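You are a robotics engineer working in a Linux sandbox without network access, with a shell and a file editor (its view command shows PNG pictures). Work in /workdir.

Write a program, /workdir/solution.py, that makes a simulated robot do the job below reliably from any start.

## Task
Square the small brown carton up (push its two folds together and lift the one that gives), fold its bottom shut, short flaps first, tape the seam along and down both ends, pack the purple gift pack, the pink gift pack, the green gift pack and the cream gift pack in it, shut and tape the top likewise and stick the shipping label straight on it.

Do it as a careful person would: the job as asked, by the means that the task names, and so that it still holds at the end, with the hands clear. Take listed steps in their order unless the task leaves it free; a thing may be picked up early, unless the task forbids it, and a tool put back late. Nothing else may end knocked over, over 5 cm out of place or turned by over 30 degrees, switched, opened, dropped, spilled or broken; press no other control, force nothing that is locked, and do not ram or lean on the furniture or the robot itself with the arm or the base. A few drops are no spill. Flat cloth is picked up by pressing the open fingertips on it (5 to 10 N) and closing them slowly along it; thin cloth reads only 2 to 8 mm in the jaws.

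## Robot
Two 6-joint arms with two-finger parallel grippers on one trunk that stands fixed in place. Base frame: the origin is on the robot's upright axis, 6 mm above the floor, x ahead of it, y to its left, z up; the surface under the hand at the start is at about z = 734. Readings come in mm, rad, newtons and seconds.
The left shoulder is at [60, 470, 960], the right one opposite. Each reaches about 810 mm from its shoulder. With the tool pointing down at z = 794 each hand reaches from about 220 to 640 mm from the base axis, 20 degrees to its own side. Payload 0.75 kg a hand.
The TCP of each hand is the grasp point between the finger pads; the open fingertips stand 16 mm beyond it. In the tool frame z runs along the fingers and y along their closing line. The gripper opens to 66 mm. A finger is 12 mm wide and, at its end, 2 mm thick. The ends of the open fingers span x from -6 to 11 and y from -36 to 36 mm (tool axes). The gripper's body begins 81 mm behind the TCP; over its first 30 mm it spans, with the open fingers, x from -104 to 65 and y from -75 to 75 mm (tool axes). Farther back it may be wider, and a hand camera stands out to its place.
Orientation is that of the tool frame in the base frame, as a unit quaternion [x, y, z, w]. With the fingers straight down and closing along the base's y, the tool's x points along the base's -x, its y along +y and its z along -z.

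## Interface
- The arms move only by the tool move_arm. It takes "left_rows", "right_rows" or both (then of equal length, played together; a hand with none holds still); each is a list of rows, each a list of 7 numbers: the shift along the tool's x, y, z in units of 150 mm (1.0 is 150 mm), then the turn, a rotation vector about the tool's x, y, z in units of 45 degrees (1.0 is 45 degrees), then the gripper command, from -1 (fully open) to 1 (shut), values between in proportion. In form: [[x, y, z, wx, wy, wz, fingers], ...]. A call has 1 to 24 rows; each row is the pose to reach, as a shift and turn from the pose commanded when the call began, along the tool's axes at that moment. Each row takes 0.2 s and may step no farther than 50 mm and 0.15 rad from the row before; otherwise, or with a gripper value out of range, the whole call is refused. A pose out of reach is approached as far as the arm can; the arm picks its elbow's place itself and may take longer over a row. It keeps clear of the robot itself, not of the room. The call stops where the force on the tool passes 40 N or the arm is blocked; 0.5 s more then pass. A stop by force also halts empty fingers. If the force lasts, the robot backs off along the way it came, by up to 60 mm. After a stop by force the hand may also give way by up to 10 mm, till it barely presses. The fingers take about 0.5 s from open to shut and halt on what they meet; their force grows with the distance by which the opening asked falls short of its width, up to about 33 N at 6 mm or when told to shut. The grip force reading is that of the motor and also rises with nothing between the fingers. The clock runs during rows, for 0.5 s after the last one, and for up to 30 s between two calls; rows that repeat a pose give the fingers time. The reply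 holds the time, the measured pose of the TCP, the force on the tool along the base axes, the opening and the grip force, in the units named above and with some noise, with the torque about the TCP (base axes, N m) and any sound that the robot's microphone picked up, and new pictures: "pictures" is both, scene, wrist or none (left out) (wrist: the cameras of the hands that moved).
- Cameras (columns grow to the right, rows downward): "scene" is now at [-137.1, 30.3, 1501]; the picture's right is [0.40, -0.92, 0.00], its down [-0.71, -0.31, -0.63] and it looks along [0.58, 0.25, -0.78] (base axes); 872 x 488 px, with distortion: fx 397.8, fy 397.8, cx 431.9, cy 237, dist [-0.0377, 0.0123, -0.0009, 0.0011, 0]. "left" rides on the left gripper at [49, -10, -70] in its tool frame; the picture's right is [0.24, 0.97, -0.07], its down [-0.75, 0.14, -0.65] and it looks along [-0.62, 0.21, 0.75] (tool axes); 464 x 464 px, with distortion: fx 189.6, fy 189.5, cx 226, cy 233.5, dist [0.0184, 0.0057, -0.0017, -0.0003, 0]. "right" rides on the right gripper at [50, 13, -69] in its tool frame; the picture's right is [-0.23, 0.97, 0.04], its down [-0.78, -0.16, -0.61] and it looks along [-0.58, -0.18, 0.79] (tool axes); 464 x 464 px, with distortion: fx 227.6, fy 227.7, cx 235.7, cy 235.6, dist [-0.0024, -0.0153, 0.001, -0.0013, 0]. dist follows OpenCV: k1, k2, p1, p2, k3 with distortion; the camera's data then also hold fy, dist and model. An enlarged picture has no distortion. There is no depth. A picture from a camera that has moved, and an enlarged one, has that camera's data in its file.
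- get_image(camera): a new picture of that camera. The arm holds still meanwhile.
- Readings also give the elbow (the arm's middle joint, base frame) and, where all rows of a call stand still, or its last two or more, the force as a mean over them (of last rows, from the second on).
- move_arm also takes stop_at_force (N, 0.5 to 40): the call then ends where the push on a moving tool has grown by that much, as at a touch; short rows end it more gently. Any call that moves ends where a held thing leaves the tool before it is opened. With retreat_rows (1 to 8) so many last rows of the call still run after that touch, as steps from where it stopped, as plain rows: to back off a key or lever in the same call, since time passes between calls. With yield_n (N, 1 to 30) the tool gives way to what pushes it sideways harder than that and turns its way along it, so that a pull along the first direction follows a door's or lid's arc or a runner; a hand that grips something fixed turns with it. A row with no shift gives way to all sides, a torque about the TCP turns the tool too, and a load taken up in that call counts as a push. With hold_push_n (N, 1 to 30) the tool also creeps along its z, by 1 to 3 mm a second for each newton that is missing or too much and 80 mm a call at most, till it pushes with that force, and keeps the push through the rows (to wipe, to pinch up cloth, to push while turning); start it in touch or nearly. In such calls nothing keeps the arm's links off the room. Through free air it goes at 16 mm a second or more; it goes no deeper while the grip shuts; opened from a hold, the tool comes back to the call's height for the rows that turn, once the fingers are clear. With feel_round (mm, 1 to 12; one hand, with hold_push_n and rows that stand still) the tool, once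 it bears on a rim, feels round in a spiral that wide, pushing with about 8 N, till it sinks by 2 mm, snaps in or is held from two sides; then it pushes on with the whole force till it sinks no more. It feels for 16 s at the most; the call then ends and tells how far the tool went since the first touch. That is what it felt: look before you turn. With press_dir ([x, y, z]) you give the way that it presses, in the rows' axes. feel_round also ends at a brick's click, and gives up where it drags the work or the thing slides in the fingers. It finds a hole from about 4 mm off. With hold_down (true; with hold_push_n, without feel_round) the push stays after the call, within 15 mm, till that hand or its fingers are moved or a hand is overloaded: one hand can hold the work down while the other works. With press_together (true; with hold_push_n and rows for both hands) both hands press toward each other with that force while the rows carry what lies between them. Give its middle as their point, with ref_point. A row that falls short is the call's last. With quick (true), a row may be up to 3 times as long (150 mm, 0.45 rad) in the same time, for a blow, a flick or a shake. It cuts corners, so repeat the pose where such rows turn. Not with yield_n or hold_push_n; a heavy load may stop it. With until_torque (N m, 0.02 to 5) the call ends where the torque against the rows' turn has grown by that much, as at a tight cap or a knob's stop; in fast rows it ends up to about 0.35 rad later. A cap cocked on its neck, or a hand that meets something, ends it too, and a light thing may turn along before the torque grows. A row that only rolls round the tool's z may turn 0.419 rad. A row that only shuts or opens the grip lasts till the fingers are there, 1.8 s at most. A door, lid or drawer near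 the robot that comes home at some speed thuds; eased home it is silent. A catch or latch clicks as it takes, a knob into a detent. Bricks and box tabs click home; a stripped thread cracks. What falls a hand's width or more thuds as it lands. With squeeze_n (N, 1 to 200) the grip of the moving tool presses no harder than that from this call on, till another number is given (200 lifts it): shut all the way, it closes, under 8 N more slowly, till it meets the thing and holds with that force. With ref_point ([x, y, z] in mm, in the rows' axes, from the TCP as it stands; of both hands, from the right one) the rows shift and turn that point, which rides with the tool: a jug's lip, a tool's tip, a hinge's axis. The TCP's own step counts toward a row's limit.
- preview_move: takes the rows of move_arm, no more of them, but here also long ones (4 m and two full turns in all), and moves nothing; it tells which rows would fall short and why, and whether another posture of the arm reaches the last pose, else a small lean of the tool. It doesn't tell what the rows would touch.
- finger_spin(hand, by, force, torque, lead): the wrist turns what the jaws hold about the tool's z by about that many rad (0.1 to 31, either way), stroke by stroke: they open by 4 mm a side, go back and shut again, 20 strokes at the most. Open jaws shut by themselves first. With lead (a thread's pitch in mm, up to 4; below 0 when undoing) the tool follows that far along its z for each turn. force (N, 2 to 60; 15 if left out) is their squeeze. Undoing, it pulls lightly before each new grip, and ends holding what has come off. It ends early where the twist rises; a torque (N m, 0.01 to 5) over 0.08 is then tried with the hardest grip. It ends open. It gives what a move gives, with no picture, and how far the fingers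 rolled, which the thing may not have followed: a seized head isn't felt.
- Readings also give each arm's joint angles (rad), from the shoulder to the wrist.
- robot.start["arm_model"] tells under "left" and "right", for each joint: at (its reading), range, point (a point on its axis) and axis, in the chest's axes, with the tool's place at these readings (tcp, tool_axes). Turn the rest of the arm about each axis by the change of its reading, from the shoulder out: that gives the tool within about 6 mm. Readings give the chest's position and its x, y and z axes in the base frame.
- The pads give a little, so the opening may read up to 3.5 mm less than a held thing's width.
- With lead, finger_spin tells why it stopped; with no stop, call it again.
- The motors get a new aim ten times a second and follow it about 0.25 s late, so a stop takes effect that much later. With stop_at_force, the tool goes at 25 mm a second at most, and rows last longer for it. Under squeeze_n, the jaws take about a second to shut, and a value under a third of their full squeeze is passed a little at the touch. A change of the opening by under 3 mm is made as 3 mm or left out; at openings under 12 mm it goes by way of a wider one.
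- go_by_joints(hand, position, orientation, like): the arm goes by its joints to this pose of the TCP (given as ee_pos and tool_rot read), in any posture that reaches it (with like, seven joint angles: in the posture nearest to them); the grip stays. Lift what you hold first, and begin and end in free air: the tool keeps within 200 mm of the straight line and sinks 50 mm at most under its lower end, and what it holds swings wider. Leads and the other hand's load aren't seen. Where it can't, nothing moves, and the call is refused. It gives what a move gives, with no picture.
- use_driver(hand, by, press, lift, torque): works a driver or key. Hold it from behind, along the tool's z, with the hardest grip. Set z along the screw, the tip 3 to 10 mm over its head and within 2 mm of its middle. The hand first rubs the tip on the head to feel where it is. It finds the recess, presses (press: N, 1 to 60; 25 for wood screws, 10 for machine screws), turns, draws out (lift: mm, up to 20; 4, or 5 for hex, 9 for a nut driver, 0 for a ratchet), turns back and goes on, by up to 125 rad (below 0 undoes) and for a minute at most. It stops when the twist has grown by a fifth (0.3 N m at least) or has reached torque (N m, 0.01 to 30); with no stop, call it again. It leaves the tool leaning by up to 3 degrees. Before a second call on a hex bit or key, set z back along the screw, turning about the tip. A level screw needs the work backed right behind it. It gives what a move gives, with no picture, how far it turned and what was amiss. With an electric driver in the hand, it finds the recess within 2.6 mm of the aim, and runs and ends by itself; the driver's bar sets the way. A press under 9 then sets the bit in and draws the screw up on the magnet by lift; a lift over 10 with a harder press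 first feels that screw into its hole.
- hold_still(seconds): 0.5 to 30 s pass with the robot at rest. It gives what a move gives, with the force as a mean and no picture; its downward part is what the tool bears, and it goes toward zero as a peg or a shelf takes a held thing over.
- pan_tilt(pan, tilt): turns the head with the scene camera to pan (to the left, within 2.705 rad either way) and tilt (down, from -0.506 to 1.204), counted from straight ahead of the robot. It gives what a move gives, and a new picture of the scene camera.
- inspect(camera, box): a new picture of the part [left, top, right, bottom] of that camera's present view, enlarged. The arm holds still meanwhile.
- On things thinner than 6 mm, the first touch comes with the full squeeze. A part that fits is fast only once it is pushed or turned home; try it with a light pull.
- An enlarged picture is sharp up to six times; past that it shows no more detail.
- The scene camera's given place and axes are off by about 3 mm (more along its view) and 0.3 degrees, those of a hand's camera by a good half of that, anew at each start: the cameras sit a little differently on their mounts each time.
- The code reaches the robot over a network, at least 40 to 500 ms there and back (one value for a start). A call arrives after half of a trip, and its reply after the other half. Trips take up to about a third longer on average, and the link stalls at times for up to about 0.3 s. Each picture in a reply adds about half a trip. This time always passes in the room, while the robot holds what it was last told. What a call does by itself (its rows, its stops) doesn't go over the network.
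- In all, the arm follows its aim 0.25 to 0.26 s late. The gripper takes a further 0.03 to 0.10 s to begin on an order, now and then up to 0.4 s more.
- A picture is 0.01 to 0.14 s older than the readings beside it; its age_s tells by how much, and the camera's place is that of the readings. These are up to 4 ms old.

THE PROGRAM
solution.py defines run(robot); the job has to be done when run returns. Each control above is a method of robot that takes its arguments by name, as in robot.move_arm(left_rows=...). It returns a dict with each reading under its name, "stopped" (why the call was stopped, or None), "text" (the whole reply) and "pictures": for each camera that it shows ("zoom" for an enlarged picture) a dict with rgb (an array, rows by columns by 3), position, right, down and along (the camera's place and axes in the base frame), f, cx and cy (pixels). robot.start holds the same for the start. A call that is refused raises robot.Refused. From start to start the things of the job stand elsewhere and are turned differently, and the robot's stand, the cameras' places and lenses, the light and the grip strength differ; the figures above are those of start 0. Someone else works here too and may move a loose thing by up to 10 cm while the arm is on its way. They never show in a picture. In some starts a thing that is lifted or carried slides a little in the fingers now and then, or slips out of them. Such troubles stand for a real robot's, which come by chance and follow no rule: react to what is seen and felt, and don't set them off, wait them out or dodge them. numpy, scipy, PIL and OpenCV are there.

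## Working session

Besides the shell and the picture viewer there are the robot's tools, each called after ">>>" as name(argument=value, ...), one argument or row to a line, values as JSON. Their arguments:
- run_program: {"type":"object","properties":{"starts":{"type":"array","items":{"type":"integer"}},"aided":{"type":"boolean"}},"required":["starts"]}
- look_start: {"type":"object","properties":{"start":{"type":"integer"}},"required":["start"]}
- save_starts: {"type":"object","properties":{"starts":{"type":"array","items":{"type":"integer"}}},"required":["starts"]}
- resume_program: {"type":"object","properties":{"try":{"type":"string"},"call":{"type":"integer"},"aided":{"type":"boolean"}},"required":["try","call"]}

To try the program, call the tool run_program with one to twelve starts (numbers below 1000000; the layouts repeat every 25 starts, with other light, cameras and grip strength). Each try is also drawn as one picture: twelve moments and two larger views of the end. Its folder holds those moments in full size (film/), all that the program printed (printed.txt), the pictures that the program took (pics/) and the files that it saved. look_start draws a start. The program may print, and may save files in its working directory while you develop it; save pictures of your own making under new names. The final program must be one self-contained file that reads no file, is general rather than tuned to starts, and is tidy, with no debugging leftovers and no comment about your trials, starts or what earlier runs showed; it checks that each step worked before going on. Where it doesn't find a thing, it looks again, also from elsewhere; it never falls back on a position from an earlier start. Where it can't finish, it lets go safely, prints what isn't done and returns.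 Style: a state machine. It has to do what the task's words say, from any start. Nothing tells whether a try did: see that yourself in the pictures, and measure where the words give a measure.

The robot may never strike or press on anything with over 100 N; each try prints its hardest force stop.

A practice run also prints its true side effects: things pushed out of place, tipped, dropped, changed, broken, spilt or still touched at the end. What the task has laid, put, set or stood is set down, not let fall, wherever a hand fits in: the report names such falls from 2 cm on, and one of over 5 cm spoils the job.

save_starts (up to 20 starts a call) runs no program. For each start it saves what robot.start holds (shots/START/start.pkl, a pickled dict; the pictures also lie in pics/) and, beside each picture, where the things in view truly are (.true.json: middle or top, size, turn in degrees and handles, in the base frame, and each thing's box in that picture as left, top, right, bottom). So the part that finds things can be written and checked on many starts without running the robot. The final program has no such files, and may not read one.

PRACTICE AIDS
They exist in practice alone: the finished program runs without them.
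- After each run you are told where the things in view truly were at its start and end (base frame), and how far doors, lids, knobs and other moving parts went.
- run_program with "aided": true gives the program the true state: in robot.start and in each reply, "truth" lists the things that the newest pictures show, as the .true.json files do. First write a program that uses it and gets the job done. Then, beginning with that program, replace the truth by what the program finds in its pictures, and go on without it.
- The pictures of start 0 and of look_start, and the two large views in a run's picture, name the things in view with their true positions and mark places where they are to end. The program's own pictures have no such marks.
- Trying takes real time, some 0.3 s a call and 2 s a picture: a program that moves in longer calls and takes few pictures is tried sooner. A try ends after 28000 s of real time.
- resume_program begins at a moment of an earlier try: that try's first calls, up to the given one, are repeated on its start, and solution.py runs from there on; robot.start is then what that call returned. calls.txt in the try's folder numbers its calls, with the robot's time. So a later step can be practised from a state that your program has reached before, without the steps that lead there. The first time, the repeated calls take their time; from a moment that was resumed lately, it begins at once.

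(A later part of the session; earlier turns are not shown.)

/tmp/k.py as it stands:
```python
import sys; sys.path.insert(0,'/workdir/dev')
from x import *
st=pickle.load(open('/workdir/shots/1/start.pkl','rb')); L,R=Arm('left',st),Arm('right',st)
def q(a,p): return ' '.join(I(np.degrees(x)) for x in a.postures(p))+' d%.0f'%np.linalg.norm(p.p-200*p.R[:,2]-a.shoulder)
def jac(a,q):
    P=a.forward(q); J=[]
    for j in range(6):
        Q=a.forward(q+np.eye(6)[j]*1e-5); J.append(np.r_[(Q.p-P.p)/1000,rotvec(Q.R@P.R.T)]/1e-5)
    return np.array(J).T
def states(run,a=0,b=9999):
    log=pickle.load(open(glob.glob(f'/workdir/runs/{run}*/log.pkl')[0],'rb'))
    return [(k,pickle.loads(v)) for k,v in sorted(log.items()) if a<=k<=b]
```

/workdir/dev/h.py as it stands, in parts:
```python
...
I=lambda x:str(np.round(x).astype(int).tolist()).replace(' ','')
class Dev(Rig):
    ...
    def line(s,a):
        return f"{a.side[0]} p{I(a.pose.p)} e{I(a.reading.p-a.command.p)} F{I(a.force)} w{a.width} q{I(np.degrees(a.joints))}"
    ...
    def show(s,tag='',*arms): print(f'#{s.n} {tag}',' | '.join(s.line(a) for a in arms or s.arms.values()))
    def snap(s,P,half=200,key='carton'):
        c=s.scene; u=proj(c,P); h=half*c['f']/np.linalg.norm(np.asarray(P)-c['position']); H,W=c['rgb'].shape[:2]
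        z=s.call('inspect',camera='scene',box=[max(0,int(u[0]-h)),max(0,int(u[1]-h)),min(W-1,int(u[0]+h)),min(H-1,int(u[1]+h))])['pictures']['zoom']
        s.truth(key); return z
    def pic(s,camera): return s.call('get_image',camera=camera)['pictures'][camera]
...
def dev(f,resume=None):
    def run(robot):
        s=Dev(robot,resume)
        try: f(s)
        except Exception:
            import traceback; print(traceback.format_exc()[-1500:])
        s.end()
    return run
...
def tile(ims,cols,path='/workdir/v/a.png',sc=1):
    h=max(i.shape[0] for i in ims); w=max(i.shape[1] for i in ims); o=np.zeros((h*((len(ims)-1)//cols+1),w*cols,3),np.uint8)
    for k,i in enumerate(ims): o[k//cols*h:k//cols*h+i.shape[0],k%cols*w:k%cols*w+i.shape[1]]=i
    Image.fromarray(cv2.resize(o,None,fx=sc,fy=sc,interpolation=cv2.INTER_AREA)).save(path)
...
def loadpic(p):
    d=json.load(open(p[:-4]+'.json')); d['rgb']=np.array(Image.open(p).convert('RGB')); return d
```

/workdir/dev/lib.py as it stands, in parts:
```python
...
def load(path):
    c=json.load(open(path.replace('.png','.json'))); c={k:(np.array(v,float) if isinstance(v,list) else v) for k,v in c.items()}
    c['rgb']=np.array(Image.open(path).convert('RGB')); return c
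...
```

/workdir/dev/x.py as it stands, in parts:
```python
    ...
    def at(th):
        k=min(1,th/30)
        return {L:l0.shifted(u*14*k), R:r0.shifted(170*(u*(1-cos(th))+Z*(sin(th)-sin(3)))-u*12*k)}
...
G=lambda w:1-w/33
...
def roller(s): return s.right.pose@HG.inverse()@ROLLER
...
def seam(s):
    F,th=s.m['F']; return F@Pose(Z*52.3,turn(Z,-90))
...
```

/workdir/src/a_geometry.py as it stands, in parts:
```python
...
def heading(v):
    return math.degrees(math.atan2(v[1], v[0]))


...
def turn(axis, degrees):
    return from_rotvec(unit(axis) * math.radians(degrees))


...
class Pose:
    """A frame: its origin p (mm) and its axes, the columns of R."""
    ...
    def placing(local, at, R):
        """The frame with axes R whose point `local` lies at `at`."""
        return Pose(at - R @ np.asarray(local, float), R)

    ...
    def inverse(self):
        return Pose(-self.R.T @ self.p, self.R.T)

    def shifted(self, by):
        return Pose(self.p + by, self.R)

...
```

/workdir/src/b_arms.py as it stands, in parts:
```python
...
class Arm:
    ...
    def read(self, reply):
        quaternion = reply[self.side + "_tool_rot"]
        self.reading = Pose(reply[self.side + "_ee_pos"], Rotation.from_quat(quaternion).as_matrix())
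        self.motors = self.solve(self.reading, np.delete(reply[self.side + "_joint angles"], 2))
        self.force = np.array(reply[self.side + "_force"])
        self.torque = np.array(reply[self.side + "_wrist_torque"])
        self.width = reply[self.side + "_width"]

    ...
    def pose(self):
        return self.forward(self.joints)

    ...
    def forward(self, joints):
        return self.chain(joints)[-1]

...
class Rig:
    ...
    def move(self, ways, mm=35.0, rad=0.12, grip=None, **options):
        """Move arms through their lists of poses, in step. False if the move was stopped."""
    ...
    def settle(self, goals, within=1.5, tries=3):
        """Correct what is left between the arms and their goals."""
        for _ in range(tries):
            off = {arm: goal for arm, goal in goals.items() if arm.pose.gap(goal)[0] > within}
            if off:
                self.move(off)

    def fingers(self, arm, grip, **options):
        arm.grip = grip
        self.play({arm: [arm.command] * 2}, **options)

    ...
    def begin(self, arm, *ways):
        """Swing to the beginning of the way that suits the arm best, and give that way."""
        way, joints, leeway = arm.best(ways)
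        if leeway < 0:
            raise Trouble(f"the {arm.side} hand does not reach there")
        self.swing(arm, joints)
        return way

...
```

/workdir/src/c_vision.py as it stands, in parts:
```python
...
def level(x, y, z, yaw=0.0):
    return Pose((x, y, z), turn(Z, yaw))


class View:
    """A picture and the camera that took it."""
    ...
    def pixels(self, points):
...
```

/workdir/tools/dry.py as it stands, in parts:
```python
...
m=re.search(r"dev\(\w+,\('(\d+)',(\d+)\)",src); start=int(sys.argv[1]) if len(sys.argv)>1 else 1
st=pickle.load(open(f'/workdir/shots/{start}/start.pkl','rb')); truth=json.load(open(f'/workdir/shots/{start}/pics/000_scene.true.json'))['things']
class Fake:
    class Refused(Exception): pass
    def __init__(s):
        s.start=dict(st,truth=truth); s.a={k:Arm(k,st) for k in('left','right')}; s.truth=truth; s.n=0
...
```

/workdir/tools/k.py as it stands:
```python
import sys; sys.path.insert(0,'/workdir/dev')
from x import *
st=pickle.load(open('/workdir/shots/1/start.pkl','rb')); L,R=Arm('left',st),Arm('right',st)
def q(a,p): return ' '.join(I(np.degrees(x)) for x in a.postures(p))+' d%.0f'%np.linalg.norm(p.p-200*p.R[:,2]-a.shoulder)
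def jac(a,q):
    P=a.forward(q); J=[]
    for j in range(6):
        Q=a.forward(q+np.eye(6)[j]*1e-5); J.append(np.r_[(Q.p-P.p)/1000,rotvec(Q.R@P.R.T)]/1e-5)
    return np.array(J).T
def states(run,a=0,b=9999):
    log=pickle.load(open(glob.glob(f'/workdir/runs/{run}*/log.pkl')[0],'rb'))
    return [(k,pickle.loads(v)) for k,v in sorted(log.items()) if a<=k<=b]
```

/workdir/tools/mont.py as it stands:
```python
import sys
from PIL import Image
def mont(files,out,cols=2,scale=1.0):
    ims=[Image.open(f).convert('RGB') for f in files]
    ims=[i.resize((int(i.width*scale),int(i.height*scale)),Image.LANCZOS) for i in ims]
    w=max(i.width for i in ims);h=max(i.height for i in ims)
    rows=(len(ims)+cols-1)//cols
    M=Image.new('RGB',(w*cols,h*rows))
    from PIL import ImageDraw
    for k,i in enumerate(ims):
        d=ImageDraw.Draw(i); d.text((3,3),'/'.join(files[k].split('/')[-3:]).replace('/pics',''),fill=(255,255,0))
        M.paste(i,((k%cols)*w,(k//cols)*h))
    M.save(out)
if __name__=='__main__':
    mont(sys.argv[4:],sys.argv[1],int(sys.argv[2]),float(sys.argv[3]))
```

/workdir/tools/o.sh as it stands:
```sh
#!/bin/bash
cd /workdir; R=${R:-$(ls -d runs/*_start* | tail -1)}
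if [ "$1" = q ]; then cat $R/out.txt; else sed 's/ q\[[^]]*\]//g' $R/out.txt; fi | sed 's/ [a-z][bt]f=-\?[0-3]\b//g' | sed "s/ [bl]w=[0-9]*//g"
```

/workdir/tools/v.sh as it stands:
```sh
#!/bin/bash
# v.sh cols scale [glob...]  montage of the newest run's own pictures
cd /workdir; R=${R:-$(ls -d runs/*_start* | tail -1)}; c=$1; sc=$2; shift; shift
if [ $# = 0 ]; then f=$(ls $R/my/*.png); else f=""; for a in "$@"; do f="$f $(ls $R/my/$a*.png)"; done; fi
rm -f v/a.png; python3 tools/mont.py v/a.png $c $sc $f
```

View /workdir/v/a.png

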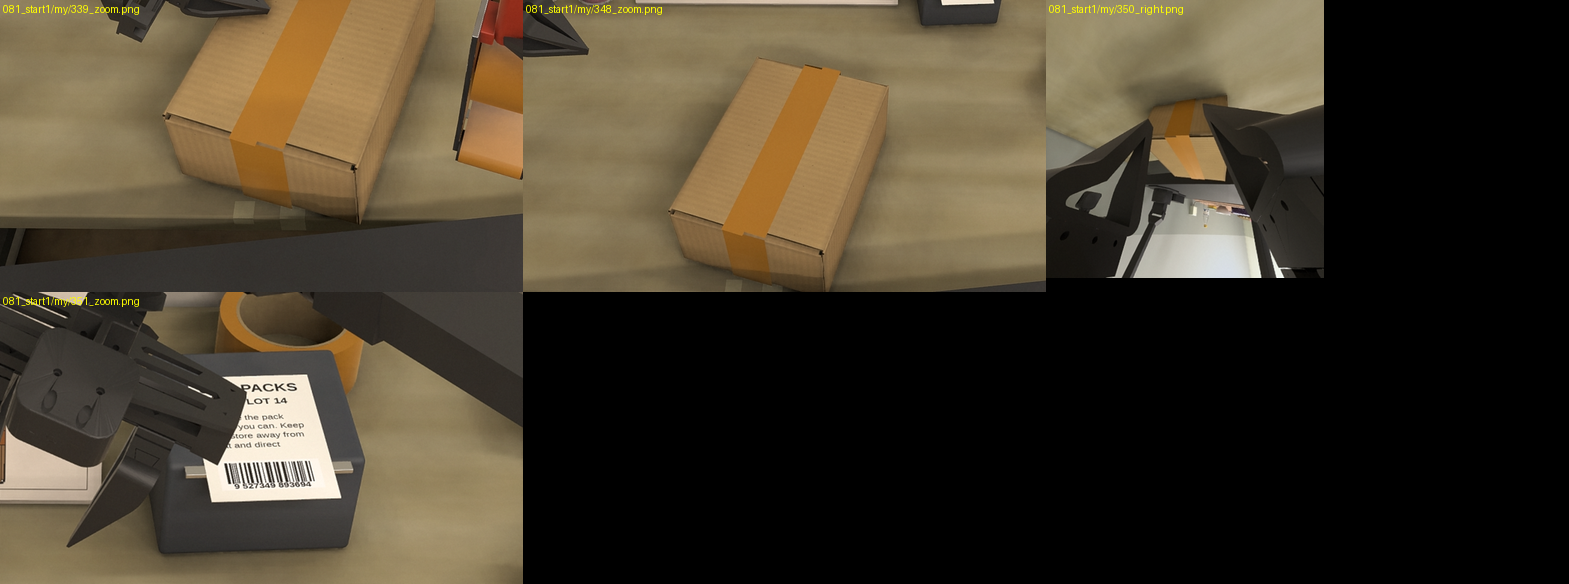

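```bash
cd /workdir; cat >> dev/h.py <<'E'
def pview(p,arm=None):
    c=loadpic(p); v=View(c)
    if arm is not None:
        A=c['arms'][arm.side]; v.frame=arm.forward(np.array(A['q']))@Pose(A['p'],A['R']).inverse()@v.frame
    return v,c['rgb']
def rect(v,rgb,F,a,b,sc=2):
    u,w=np.meshgrid(np.arange(*a,1/sc),np.arange(*b,1/sc)); return v.at(v.pixels(F@np.stack([u,w,0*u],-1)),rgb).copy()
E
python3 - <<'E'
exec(open('tools/k.py').read())
S=level(370.5,12,840.3,-24); ims=[]
for p,a,k in(('runs/081_start1/my/339_zoom.png',None,-1),('runs/081_start1/my/350_right.png',R,1)):
    v,rgb=pview(p,a); im=rect(v,rgb,S@Pose((k*123.5,0,0),np.column_stack([Y,-Z,-X])),(-100,100),(-10,115))
    for d in range(0,110,10): cv2.line(im,(0,2*(d+10)),(8 if d%50 else 20,2*(d+10)),(0,255,0))
    ims.append(im)
v,rgb=pview('runs/081_start1/my/351_zoom.png'); im=rect(v,rgb,level(672,-265,811,-93)@Pose(R=turn(X,180)),(-75,75),(-90,80),1.5); ims.append(im)
tile(ims,3)
E
ls start0 start0/pics pics | head -30
```

```text
pics:

start0:
pics

start0/pics:
000_left.json
000_left.png
000_right.json
000_right.png
000_scene.json
000_scene.png
```

View /workdir/v/a.png

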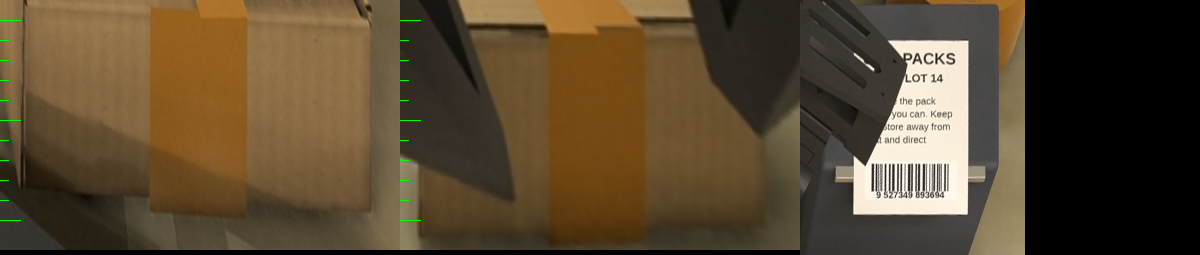

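```bash
cd /workdir
python3 -c "
import json; d=json.load(open('shots/0/pics/000_scene.true.json')); print([k for k in d], [t for t in d['things'] if 'label' in t['name'] or 'goal' in str(t)])"
cat >> dev/x.py <<'E'
def takelabel(s,tilt=25):
    R=s.right; t=s.T['shipping label']; K=level(*t['centre'],t['yaw']+90); H=Pose.placing((2,0,16),(-57+15,0,-3),aim(X*cos(tilt)-Z*sin(tilt),x=Y))
    ways=[[(K@H@Pose(R=turn(Z,k))).shifted(K.R@vec(*d)) for d in((-50,0,30),(0,0,0),(-100,0,100))] for k in(0,180)]
    w=s.begin(R,*ways); s.move({R:w[1]},grip=G(24),mm=8,squeeze_n=200); s.settle({R:w[1]}); s.snap(K.p,130,'shipping'); s.fingers(R,SHUT); s.show('',R); s.snap(K.p,130,'shipping'); s.pic('right')
    s.m['HL']=K.inverse()@w[1]
    for d in((-20,0,8),(-60,0,25),(-140,0,80)):
        s.move({R:w[1].shifted(K.R@vec(*d))},mm=8); s.show('',R); s.snap(K.p+K.R@vec(*d),130,'shipping')
    s.pic('right')
E
cat > solution.py <<'E'
import sys; sys.path.insert(0,'/workdir/dev')
from x import *
def f(s):
    takelabel(s); s.snap(vec(800,50,850),190)
run=dev(f,('081',348))
E
python3 tools/dry.py | tail -2
```

```text
['time_s', 'things'] [{'name': 'shipping label', 'centre': [625.0, -158.0, 809.0], 'size': [76.0, 114.0, 0.0], 'yaw': -92.0, 'tilt': 0, 'foot_top_z': [808.0, 810.0], 'box': [630, 199, 653, 213]}]
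dry ok
```

>>> resume_program(
  try="081_start1",
  call=348,
  aided=true,
)

```text
start 1: the program ran to its end; ended at 678 s after 17 calls; force stops 0; side effects: order label is still touched; picture: runs/082_start1/film.png
truly, at the start (base frame, mm): small brown carton middle [378.0, 60.0, 737.0], turned -99.0 degrees; purple gift pack middle [364.0, 347.0, 752.0], turned -127.0 degrees; small brown carton inside top [334.0, 67.0, 824.0], turned -99.0 degrees; pink gift pack middle [479.0, 327.0, 752.0], turned -82.0 degrees; green gift pack middle [597.0, 325.0, 752.0], turned -115.0 degrees; cream gift pack middle [710.0, 328.0, 752.0], turned -96.0 degrees; shipping label middle [672.0, -265.0, 811.0], turned -93.0 degrees; small brown carton back wall middle [352.0, -108.0, 747.0], turned to 178.0 degrees (shut 90.0, open 0.0); small brown carton back bottom flap middle [260.0, -94.0, 747.0], turned to 0.0 degrees (shut 90.0, open 0.0); small brown carton back top flap middle [445.0, -122.0, 747.0], turned to 0.0 degrees (shut 90.0, open 0.0); small brown carton left wall middle [383.0, 95.0, 744.0], turned to 2.0 degrees (shut 90.0, open 0.0); small brown carton front bottom flap middle [285.0, 74.0, 737.0], turned to 0.0 degrees (shut 90.0, open 0.0); small brown carton front top flap middle [471.0, 46.0, 737.0], turned to 0.0 degrees (shut 90.0, open 0.0); small brown carton left bottom flap middle [294.0, 108.0, 744.0], turned to 0.0 degrees (shut 90.0, open 0.0); small brown carton left top flap middle [472.0, 81.0, 744.0], turned to 0.0 degrees (shut 90.0, open 0.0); red tape gun middle [443.0, -438.0, 765.0], turned 4.0 degrees
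truly, at the end (base frame, mm): small brown carton middle [337.0, -68.0, 788.0], turned 156.0 degrees; shipping label middle [521.0, -259.0, 860.0], turned -94.0 degrees; red tape gun middle [454.0, -432.0, 765.0], turned 12.0 degrees; small brown carton back top flap middle [386.0, 53.0, 838.0], turned to 90.3 degrees (shut 90.0, open 0.0); small brown carton back wall middle [404.0, 92.0, 788.0], turned to 91.7 degrees (shut 90.0, open 0.0); small brown carton left wall middle [482.0, -38.0, 788.0], turned to 88.3 degrees (shut 90.0, open 0.0); small brown carton left top flap middle [442.0, -21.0, 835.0], turned to 90.0 degrees (shut 90.0, open 0.0); label feeder middle [698.0, -266.0, 773.0], turned -93.0 degrees; small brown carton right top flap middle [299.0, 45.0, 835.0], turned to 90.0 degrees (shut 90.0, open 0.0); small brown carton front top flap middle [355.0, -29.0, 839.0], turned to 90.2 degrees (shut 90.0, open 0.0); small brown carton right wall middle [259.0, 62.0, 788.0], turned to 88.3 degrees (shut 90.0, open 0.0); roll of parcel tape middle [831.0, -325.0, 758.0], turned -92.0 degrees; carton leaflet middle [820.0, 23.0, 868.0], turned -97.0 degrees
truly, parts that move: small brown carton back wall turns from 90 (shut) to 0 (open) degrees: 178 at the start, 91.7 to 178 on the way, 91.7 at the end; small brown carton back bottom flap turns from 90 (shut) to 0 (open) degrees: 0 at the start, 0 to 0 on the way, 0 at the end; small brown carton back top flap turns from 90 (shut) to 0 (open) degrees: 0 at the start, 0 to 90.3 on the way, 90.3 at the end; small brown carton left wall turns from 90 (shut) to 0 (open) degrees: 2 at the start, 2 to 88.3 on the way, 88.3 at the end; small brown carton front bottom flap turns from 90 (shut) to 0 (open)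 degrees: 0 at the start, 0 to 0 on the way, 0 at the end; small brown carton front top flap turns from 90 (shut) to 0 (open) degrees: 0 at the start, 0 to 90.3 on the way, 90.2 at the end; small brown carton left bottom flap turns from 90 (shut) to 0 (open) degrees: 0 at the start, 0 to 0 on the way, 0 at the end; small brown carton left top flap turns from 90 (shut) to 0 (open) degrees: 0 at the start, 0 to 90 on the way, 90 at the end
```

```bash
cd /workdir; tools/o.sh q| sed 's/ .bf=90//g;s/ gift pack//g'; tools/v.sh 4 0.5
```

```text
#354 TRUTH [shipping label [672,-265,811] yaw -93.0 tilt 0]
#355  r p[618,-263,824] e[-3,-1,-16] F[2,2,-2] w0.0 q[30,43,99,-126,37,57]
#356 TRUTH [shipping label [674,-264,819] yaw -93.0 tilt 1]
#358  r p[594,-263,819] e[-5,-3,-26] F[6,2,-4] w0.0 q[31,41,104,-125,39,58]
#359 TRUTH [shipping label [645,-264,825] yaw -93.0 tilt 35]
#360  r p[555,-260,836] e[-3,-2,-23] F[5,3,-4] w0.0 q[35,35,112,-123,42,59]
#361 TRUTH [shipping label [610,-262,824] yaw -93.0 tilt 13]
#362  r p[475,-256,892] e[-1,-1,-17] F[5,3,-4] w0.0 q[44,19,126,-112,45,54]
#363 TRUTH [shipping label [521,-259,860] yaw -93.0 tilt 39]
#365 TRUTH [ [337,-68,788] yaw 156.0 tilt 90] btf=90 ftf=90 ltf=90 rtf=90 rw=88
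```

View /workdir/v/a.png

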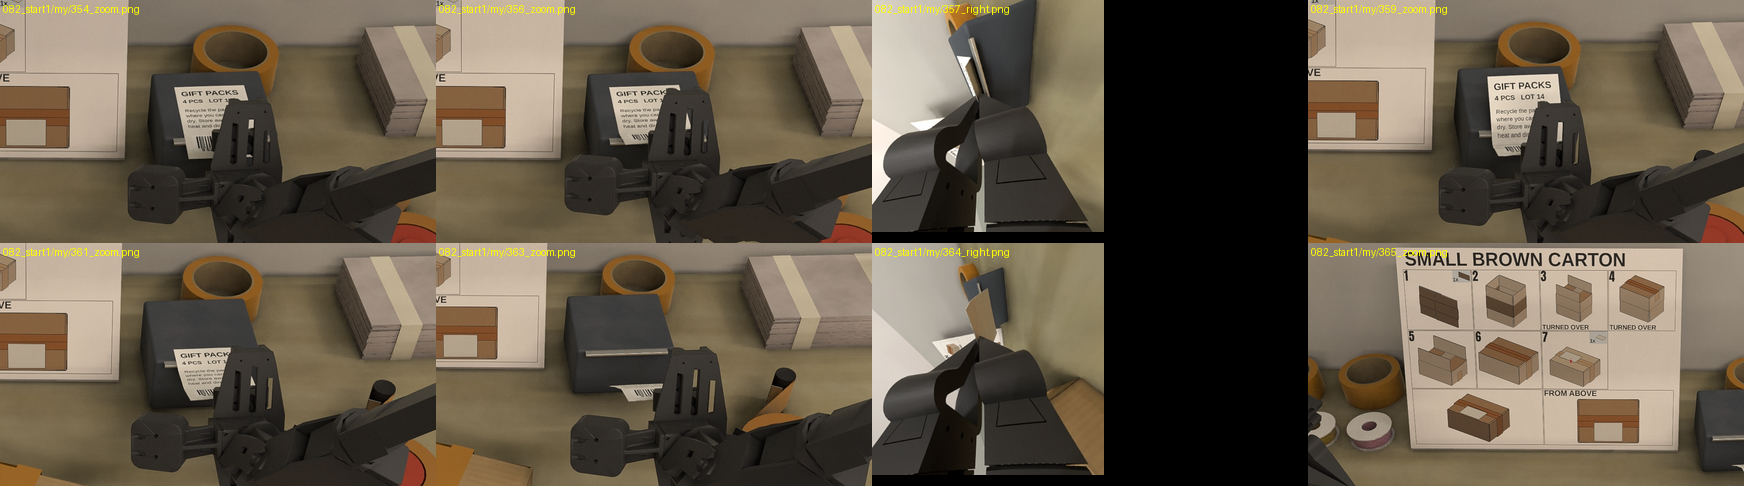

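```bash
cd /workdir; cat >> dev/x.py <<'E'
def putlabel(s,tilt=36):
    L,R=s.left,s.right; F,th=s.m['F']; S=seam(s); K=S@Pose((3,-45,0))
    sg=np.sign(s.m['HL'].R[1,0])
    def P(a,up=0,back=0): return K@Pose.placing((2,0,16),(57-99*cos(a)-back,0,3+up+99*sin(a)),aim(X*cos(tilt)-Z*sin(tilt),x=Y*sg))
    def sh(tag):
        s.snap(K.p,110,'none'); t=s.T['shipping label']; print(tag,I(K.inverse()@vec(*t['centre'])),'yaw',t['yaw']+90-round(heading(K.R[:,0])),'tilt',t['tilt'],I(vec(*t['foot_top_z'])-K.p[2]),'tip',I(K.inverse()@R.pose@(2,0,16)),I(L.force))
    assert s.move({R:[P(45,80),P(45,15)]},mm=20); s.settle({R:P(45,15)}); sh('above'); s.show('',R)
    s.move({R:[P(45),P(30)]},mm=5); sh('30'); s.move({R:[P(15),P(0)]},mm=5); sh('0')
    PL=lambda x,y,h:K@Pose.placing((-4,0,16),(x,y,h),aim(-Y*sin(50)-Z*cos(50),x=Z))
    s.begin(L,[PL(35,0,60),PL(35,0,0)]); s.move({L:[PL(35,0,15),PL(35,0,-8)]},mm=6,grip=SHUT); sh('pressed')
    s.move({R:P(0,4)},ease=G(10),mm=1); s.move({R:[P(0,8,30),P(0,60,80)]},mm=5); s.move({R:R.pose.shifted(-Y*250+Z*50)}); sh('released')
    s.move({L:[PL(-54,0,-8),PL(-54,0,15),PL(0,0,15),PL(0,0,-8),PL(54,0,-8),PL(54,0,40),PL(54,150,100)]},mm=6); sh('wiped')
E
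cat > solution.py <<'E'
import sys; sys.path.insert(0,'/workdir/dev')
from x import *
def f(s):
    putlabel(s)
run=dev(f,('082',363))
E
python3 tools/dry.py | tail -2
```

```text
dry ok
```

>>> resume_program(
  try="082_start1",
  call=363,
  aided=true,
)

```text
start 1: the program ran to its end; ended at 724 s after 19 calls; force stops 0; side effects: none; picture: runs/083_start1/film.png
truly, at the start (base frame, mm): small brown carton middle [378.0, 60.0, 737.0], turned -99.0 degrees; purple gift pack middle [364.0, 347.0, 752.0], turned -127.0 degrees; small brown carton inside top [334.0, 67.0, 824.0], turned -99.0 degrees; pink gift pack middle [479.0, 327.0, 752.0], turned -82.0 degrees; green gift pack middle [597.0, 325.0, 752.0], turned -115.0 degrees; cream gift pack middle [710.0, 328.0, 752.0], turned -96.0 degrees; shipping label middle [672.0, -265.0, 811.0], turned -93.0 degrees; small brown carton back wall middle [352.0, -108.0, 747.0], turned to 178.0 degrees (shut 90.0, open 0.0); small brown carton back bottom flap middle [260.0, -94.0, 747.0], turned to 0.0 degrees (shut 90.0, open 0.0); small brown carton back top flap middle [445.0, -122.0, 747.0], turned to 0.0 degrees (shut 90.0, open 0.0); small brown carton left wall middle [383.0, 95.0, 744.0], turned to 2.0 degrees (shut 90.0, open 0.0); small brown carton front bottom flap middle [285.0, 74.0, 737.0], turned to 0.0 degrees (shut 90.0, open 0.0); small brown carton front top flap middle [471.0, 46.0, 737.0], turned to 0.0 degrees (shut 90.0, open 0.0); small brown carton left bottom flap middle [294.0, 108.0, 744.0], turned to 0.0 degrees (shut 90.0, open 0.0); small brown carton left top flap middle [472.0, 81.0, 744.0], turned to 0.0 degrees (shut 90.0, open 0.0); red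 tape gun middle [443.0, -438.0, 765.0], turned 4.0 degrees
truly, at the end (base frame, mm): small brown carton middle [338.0, -67.0, 788.0], turned 156.0 degrees; shipping label middle [355.0, -26.0, 841.0], turned -114.0 degrees; small brown carton back top flap middle [387.0, 54.0, 839.0], turned to 90.2 degrees (shut 90.0, open 0.0); small brown carton left top flap middle [443.0, -20.0, 835.0], turned to 89.9 degrees (shut 90.0, open 0.0); small brown carton back wall middle [405.0, 94.0, 788.0], turned to 91.7 degrees (shut 90.0, open 0.0); small brown carton front top flap middle [356.0, -27.0, 839.0], turned to 90.2 degrees (shut 90.0, open 0.0); small brown carton right top flap middle [300.0, 47.0, 835.0], turned to 89.9 degrees (shut 90.0, open 0.0); small brown carton left wall middle [483.0, -36.0, 788.0], turned to 88.3 degrees (shut 90.0, open 0.0); small brown carton right wall middle [261.0, 64.0, 788.0], turned to 88.3 degrees (shut 90.0, open 0.0); red tape gun middle [454.0, -432.0, 765.0], turned 12.0 degrees; carton leaflet middle [820.0, 23.0, 868.0], turned -97.0 degrees
truly, parts that move: small brown carton back wall turns from 90 (shut) to 0 (open) degrees: 178 at the start, 91.7 to 178 on the way, 91.7 at the end; small brown carton back bottom flap turns from 90 (shut) to 0 (open) degrees: 0 at the start, 0 to 0 on the way, 0 at the end; small brown carton back top flap turns from 90 (shut) to 0 (open) degrees: 0 at the start, 0 to 90.3 on the way, 90.2 at the end; small brown carton left wall turns from 90 (shut) to 0 (open) degrees: 2 at the start, 2 to 88.3 on the way, 88.3 at the end; small brown carton front bottom flap turns from 90 (shut) to 0 (open) degrees: 0 at the start, 0 to 0 on the way, 0 at the end; small brown carton front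 top flap turns from 90 (shut) to 0 (open) degrees: 0 at the start, 0 to 90.2 on the way, 90.2 at the end; small brown carton left bottom flap turns from 90 (shut) to 0 (open) degrees: 0 at the start, 0 to 0 on the way, 0 at the end; small brown carton left top flap turns from 90 (shut) to 0 (open) degrees: 0 at the start, 0 to 90 on the way, 89.9 at the end
```

```bash
cd /workdir; tools/o.sh q| sed 's/ .bf=90//g;s/ gift pack//g'; tools/v.sh 3 0.55
```

```text
above [16,2,58] yaw 0.0 tilt 48 [17,99] tip [-13,-1,87] [4,-2,-3]
#366  r p[330,-18,937] e[-1,-2,-14] F[-1,-7,-2] w0.0 q[77,42,65,-53,89,20]
30 [10,1,29] yaw 0.0 tilt 31 [0,59] tip [-29,-2,47] [5,-2,-2]
0 [2,3,11] yaw 0.0 tilt 0 [0,22] tip [-41,1,10] [5,-2,-2]
pressed [2,4,11] yaw 0.0 tilt 0 [0,22] tip [-41,1,10] [-1,3,8]
released [0,4,1] yaw 0.0 tilt 0 [0,3] tip [-23,-227,101] [-1,2,8]
wiped [0,4,1] yaw 0.0 tilt 0 [0,2] tip [-22,-228,101] [3,-2,-2]
```

View /workdir/v/a.png

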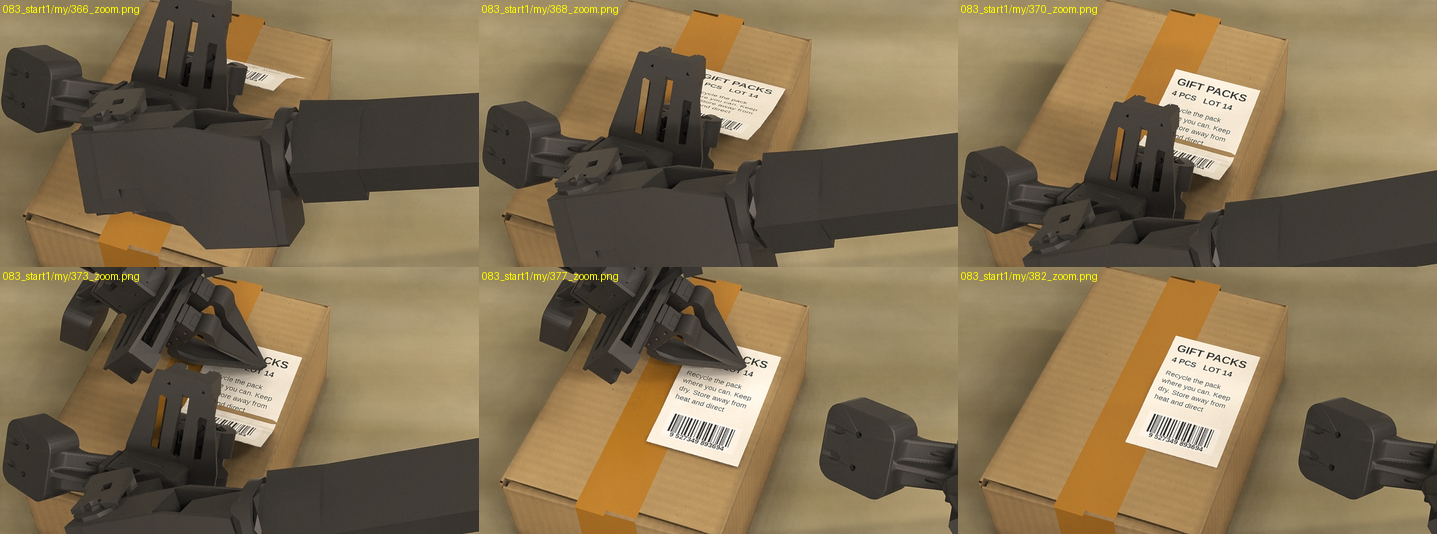

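```bash
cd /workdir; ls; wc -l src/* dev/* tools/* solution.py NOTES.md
```

```text
NOTES.md
dev
pics
runs
shots
solution.py
src
start0
tools
v
     98 src/a_geometry.py
    223 src/b_arms.py
    157 src/c_vision.py
     39 src/d_carton.py
      0 dev/__pycache__
     11 dev/an1.py
     14 dev/an2.py
     12 dev/an3.py
     92 dev/h.py
    125 dev/lib.py
    729 dev/x.py
     38 tools/dry.py
      4 tools/f.sh
      7 tools/j.py
     12 tools/k.py
     14 tools/lay.py
     15 tools/mont.py
      3 tools/o.sh
     23 tools/truepose.py
      5 tools/v.sh
      5 solution.py
     49 NOTES.md
   1675 total
```

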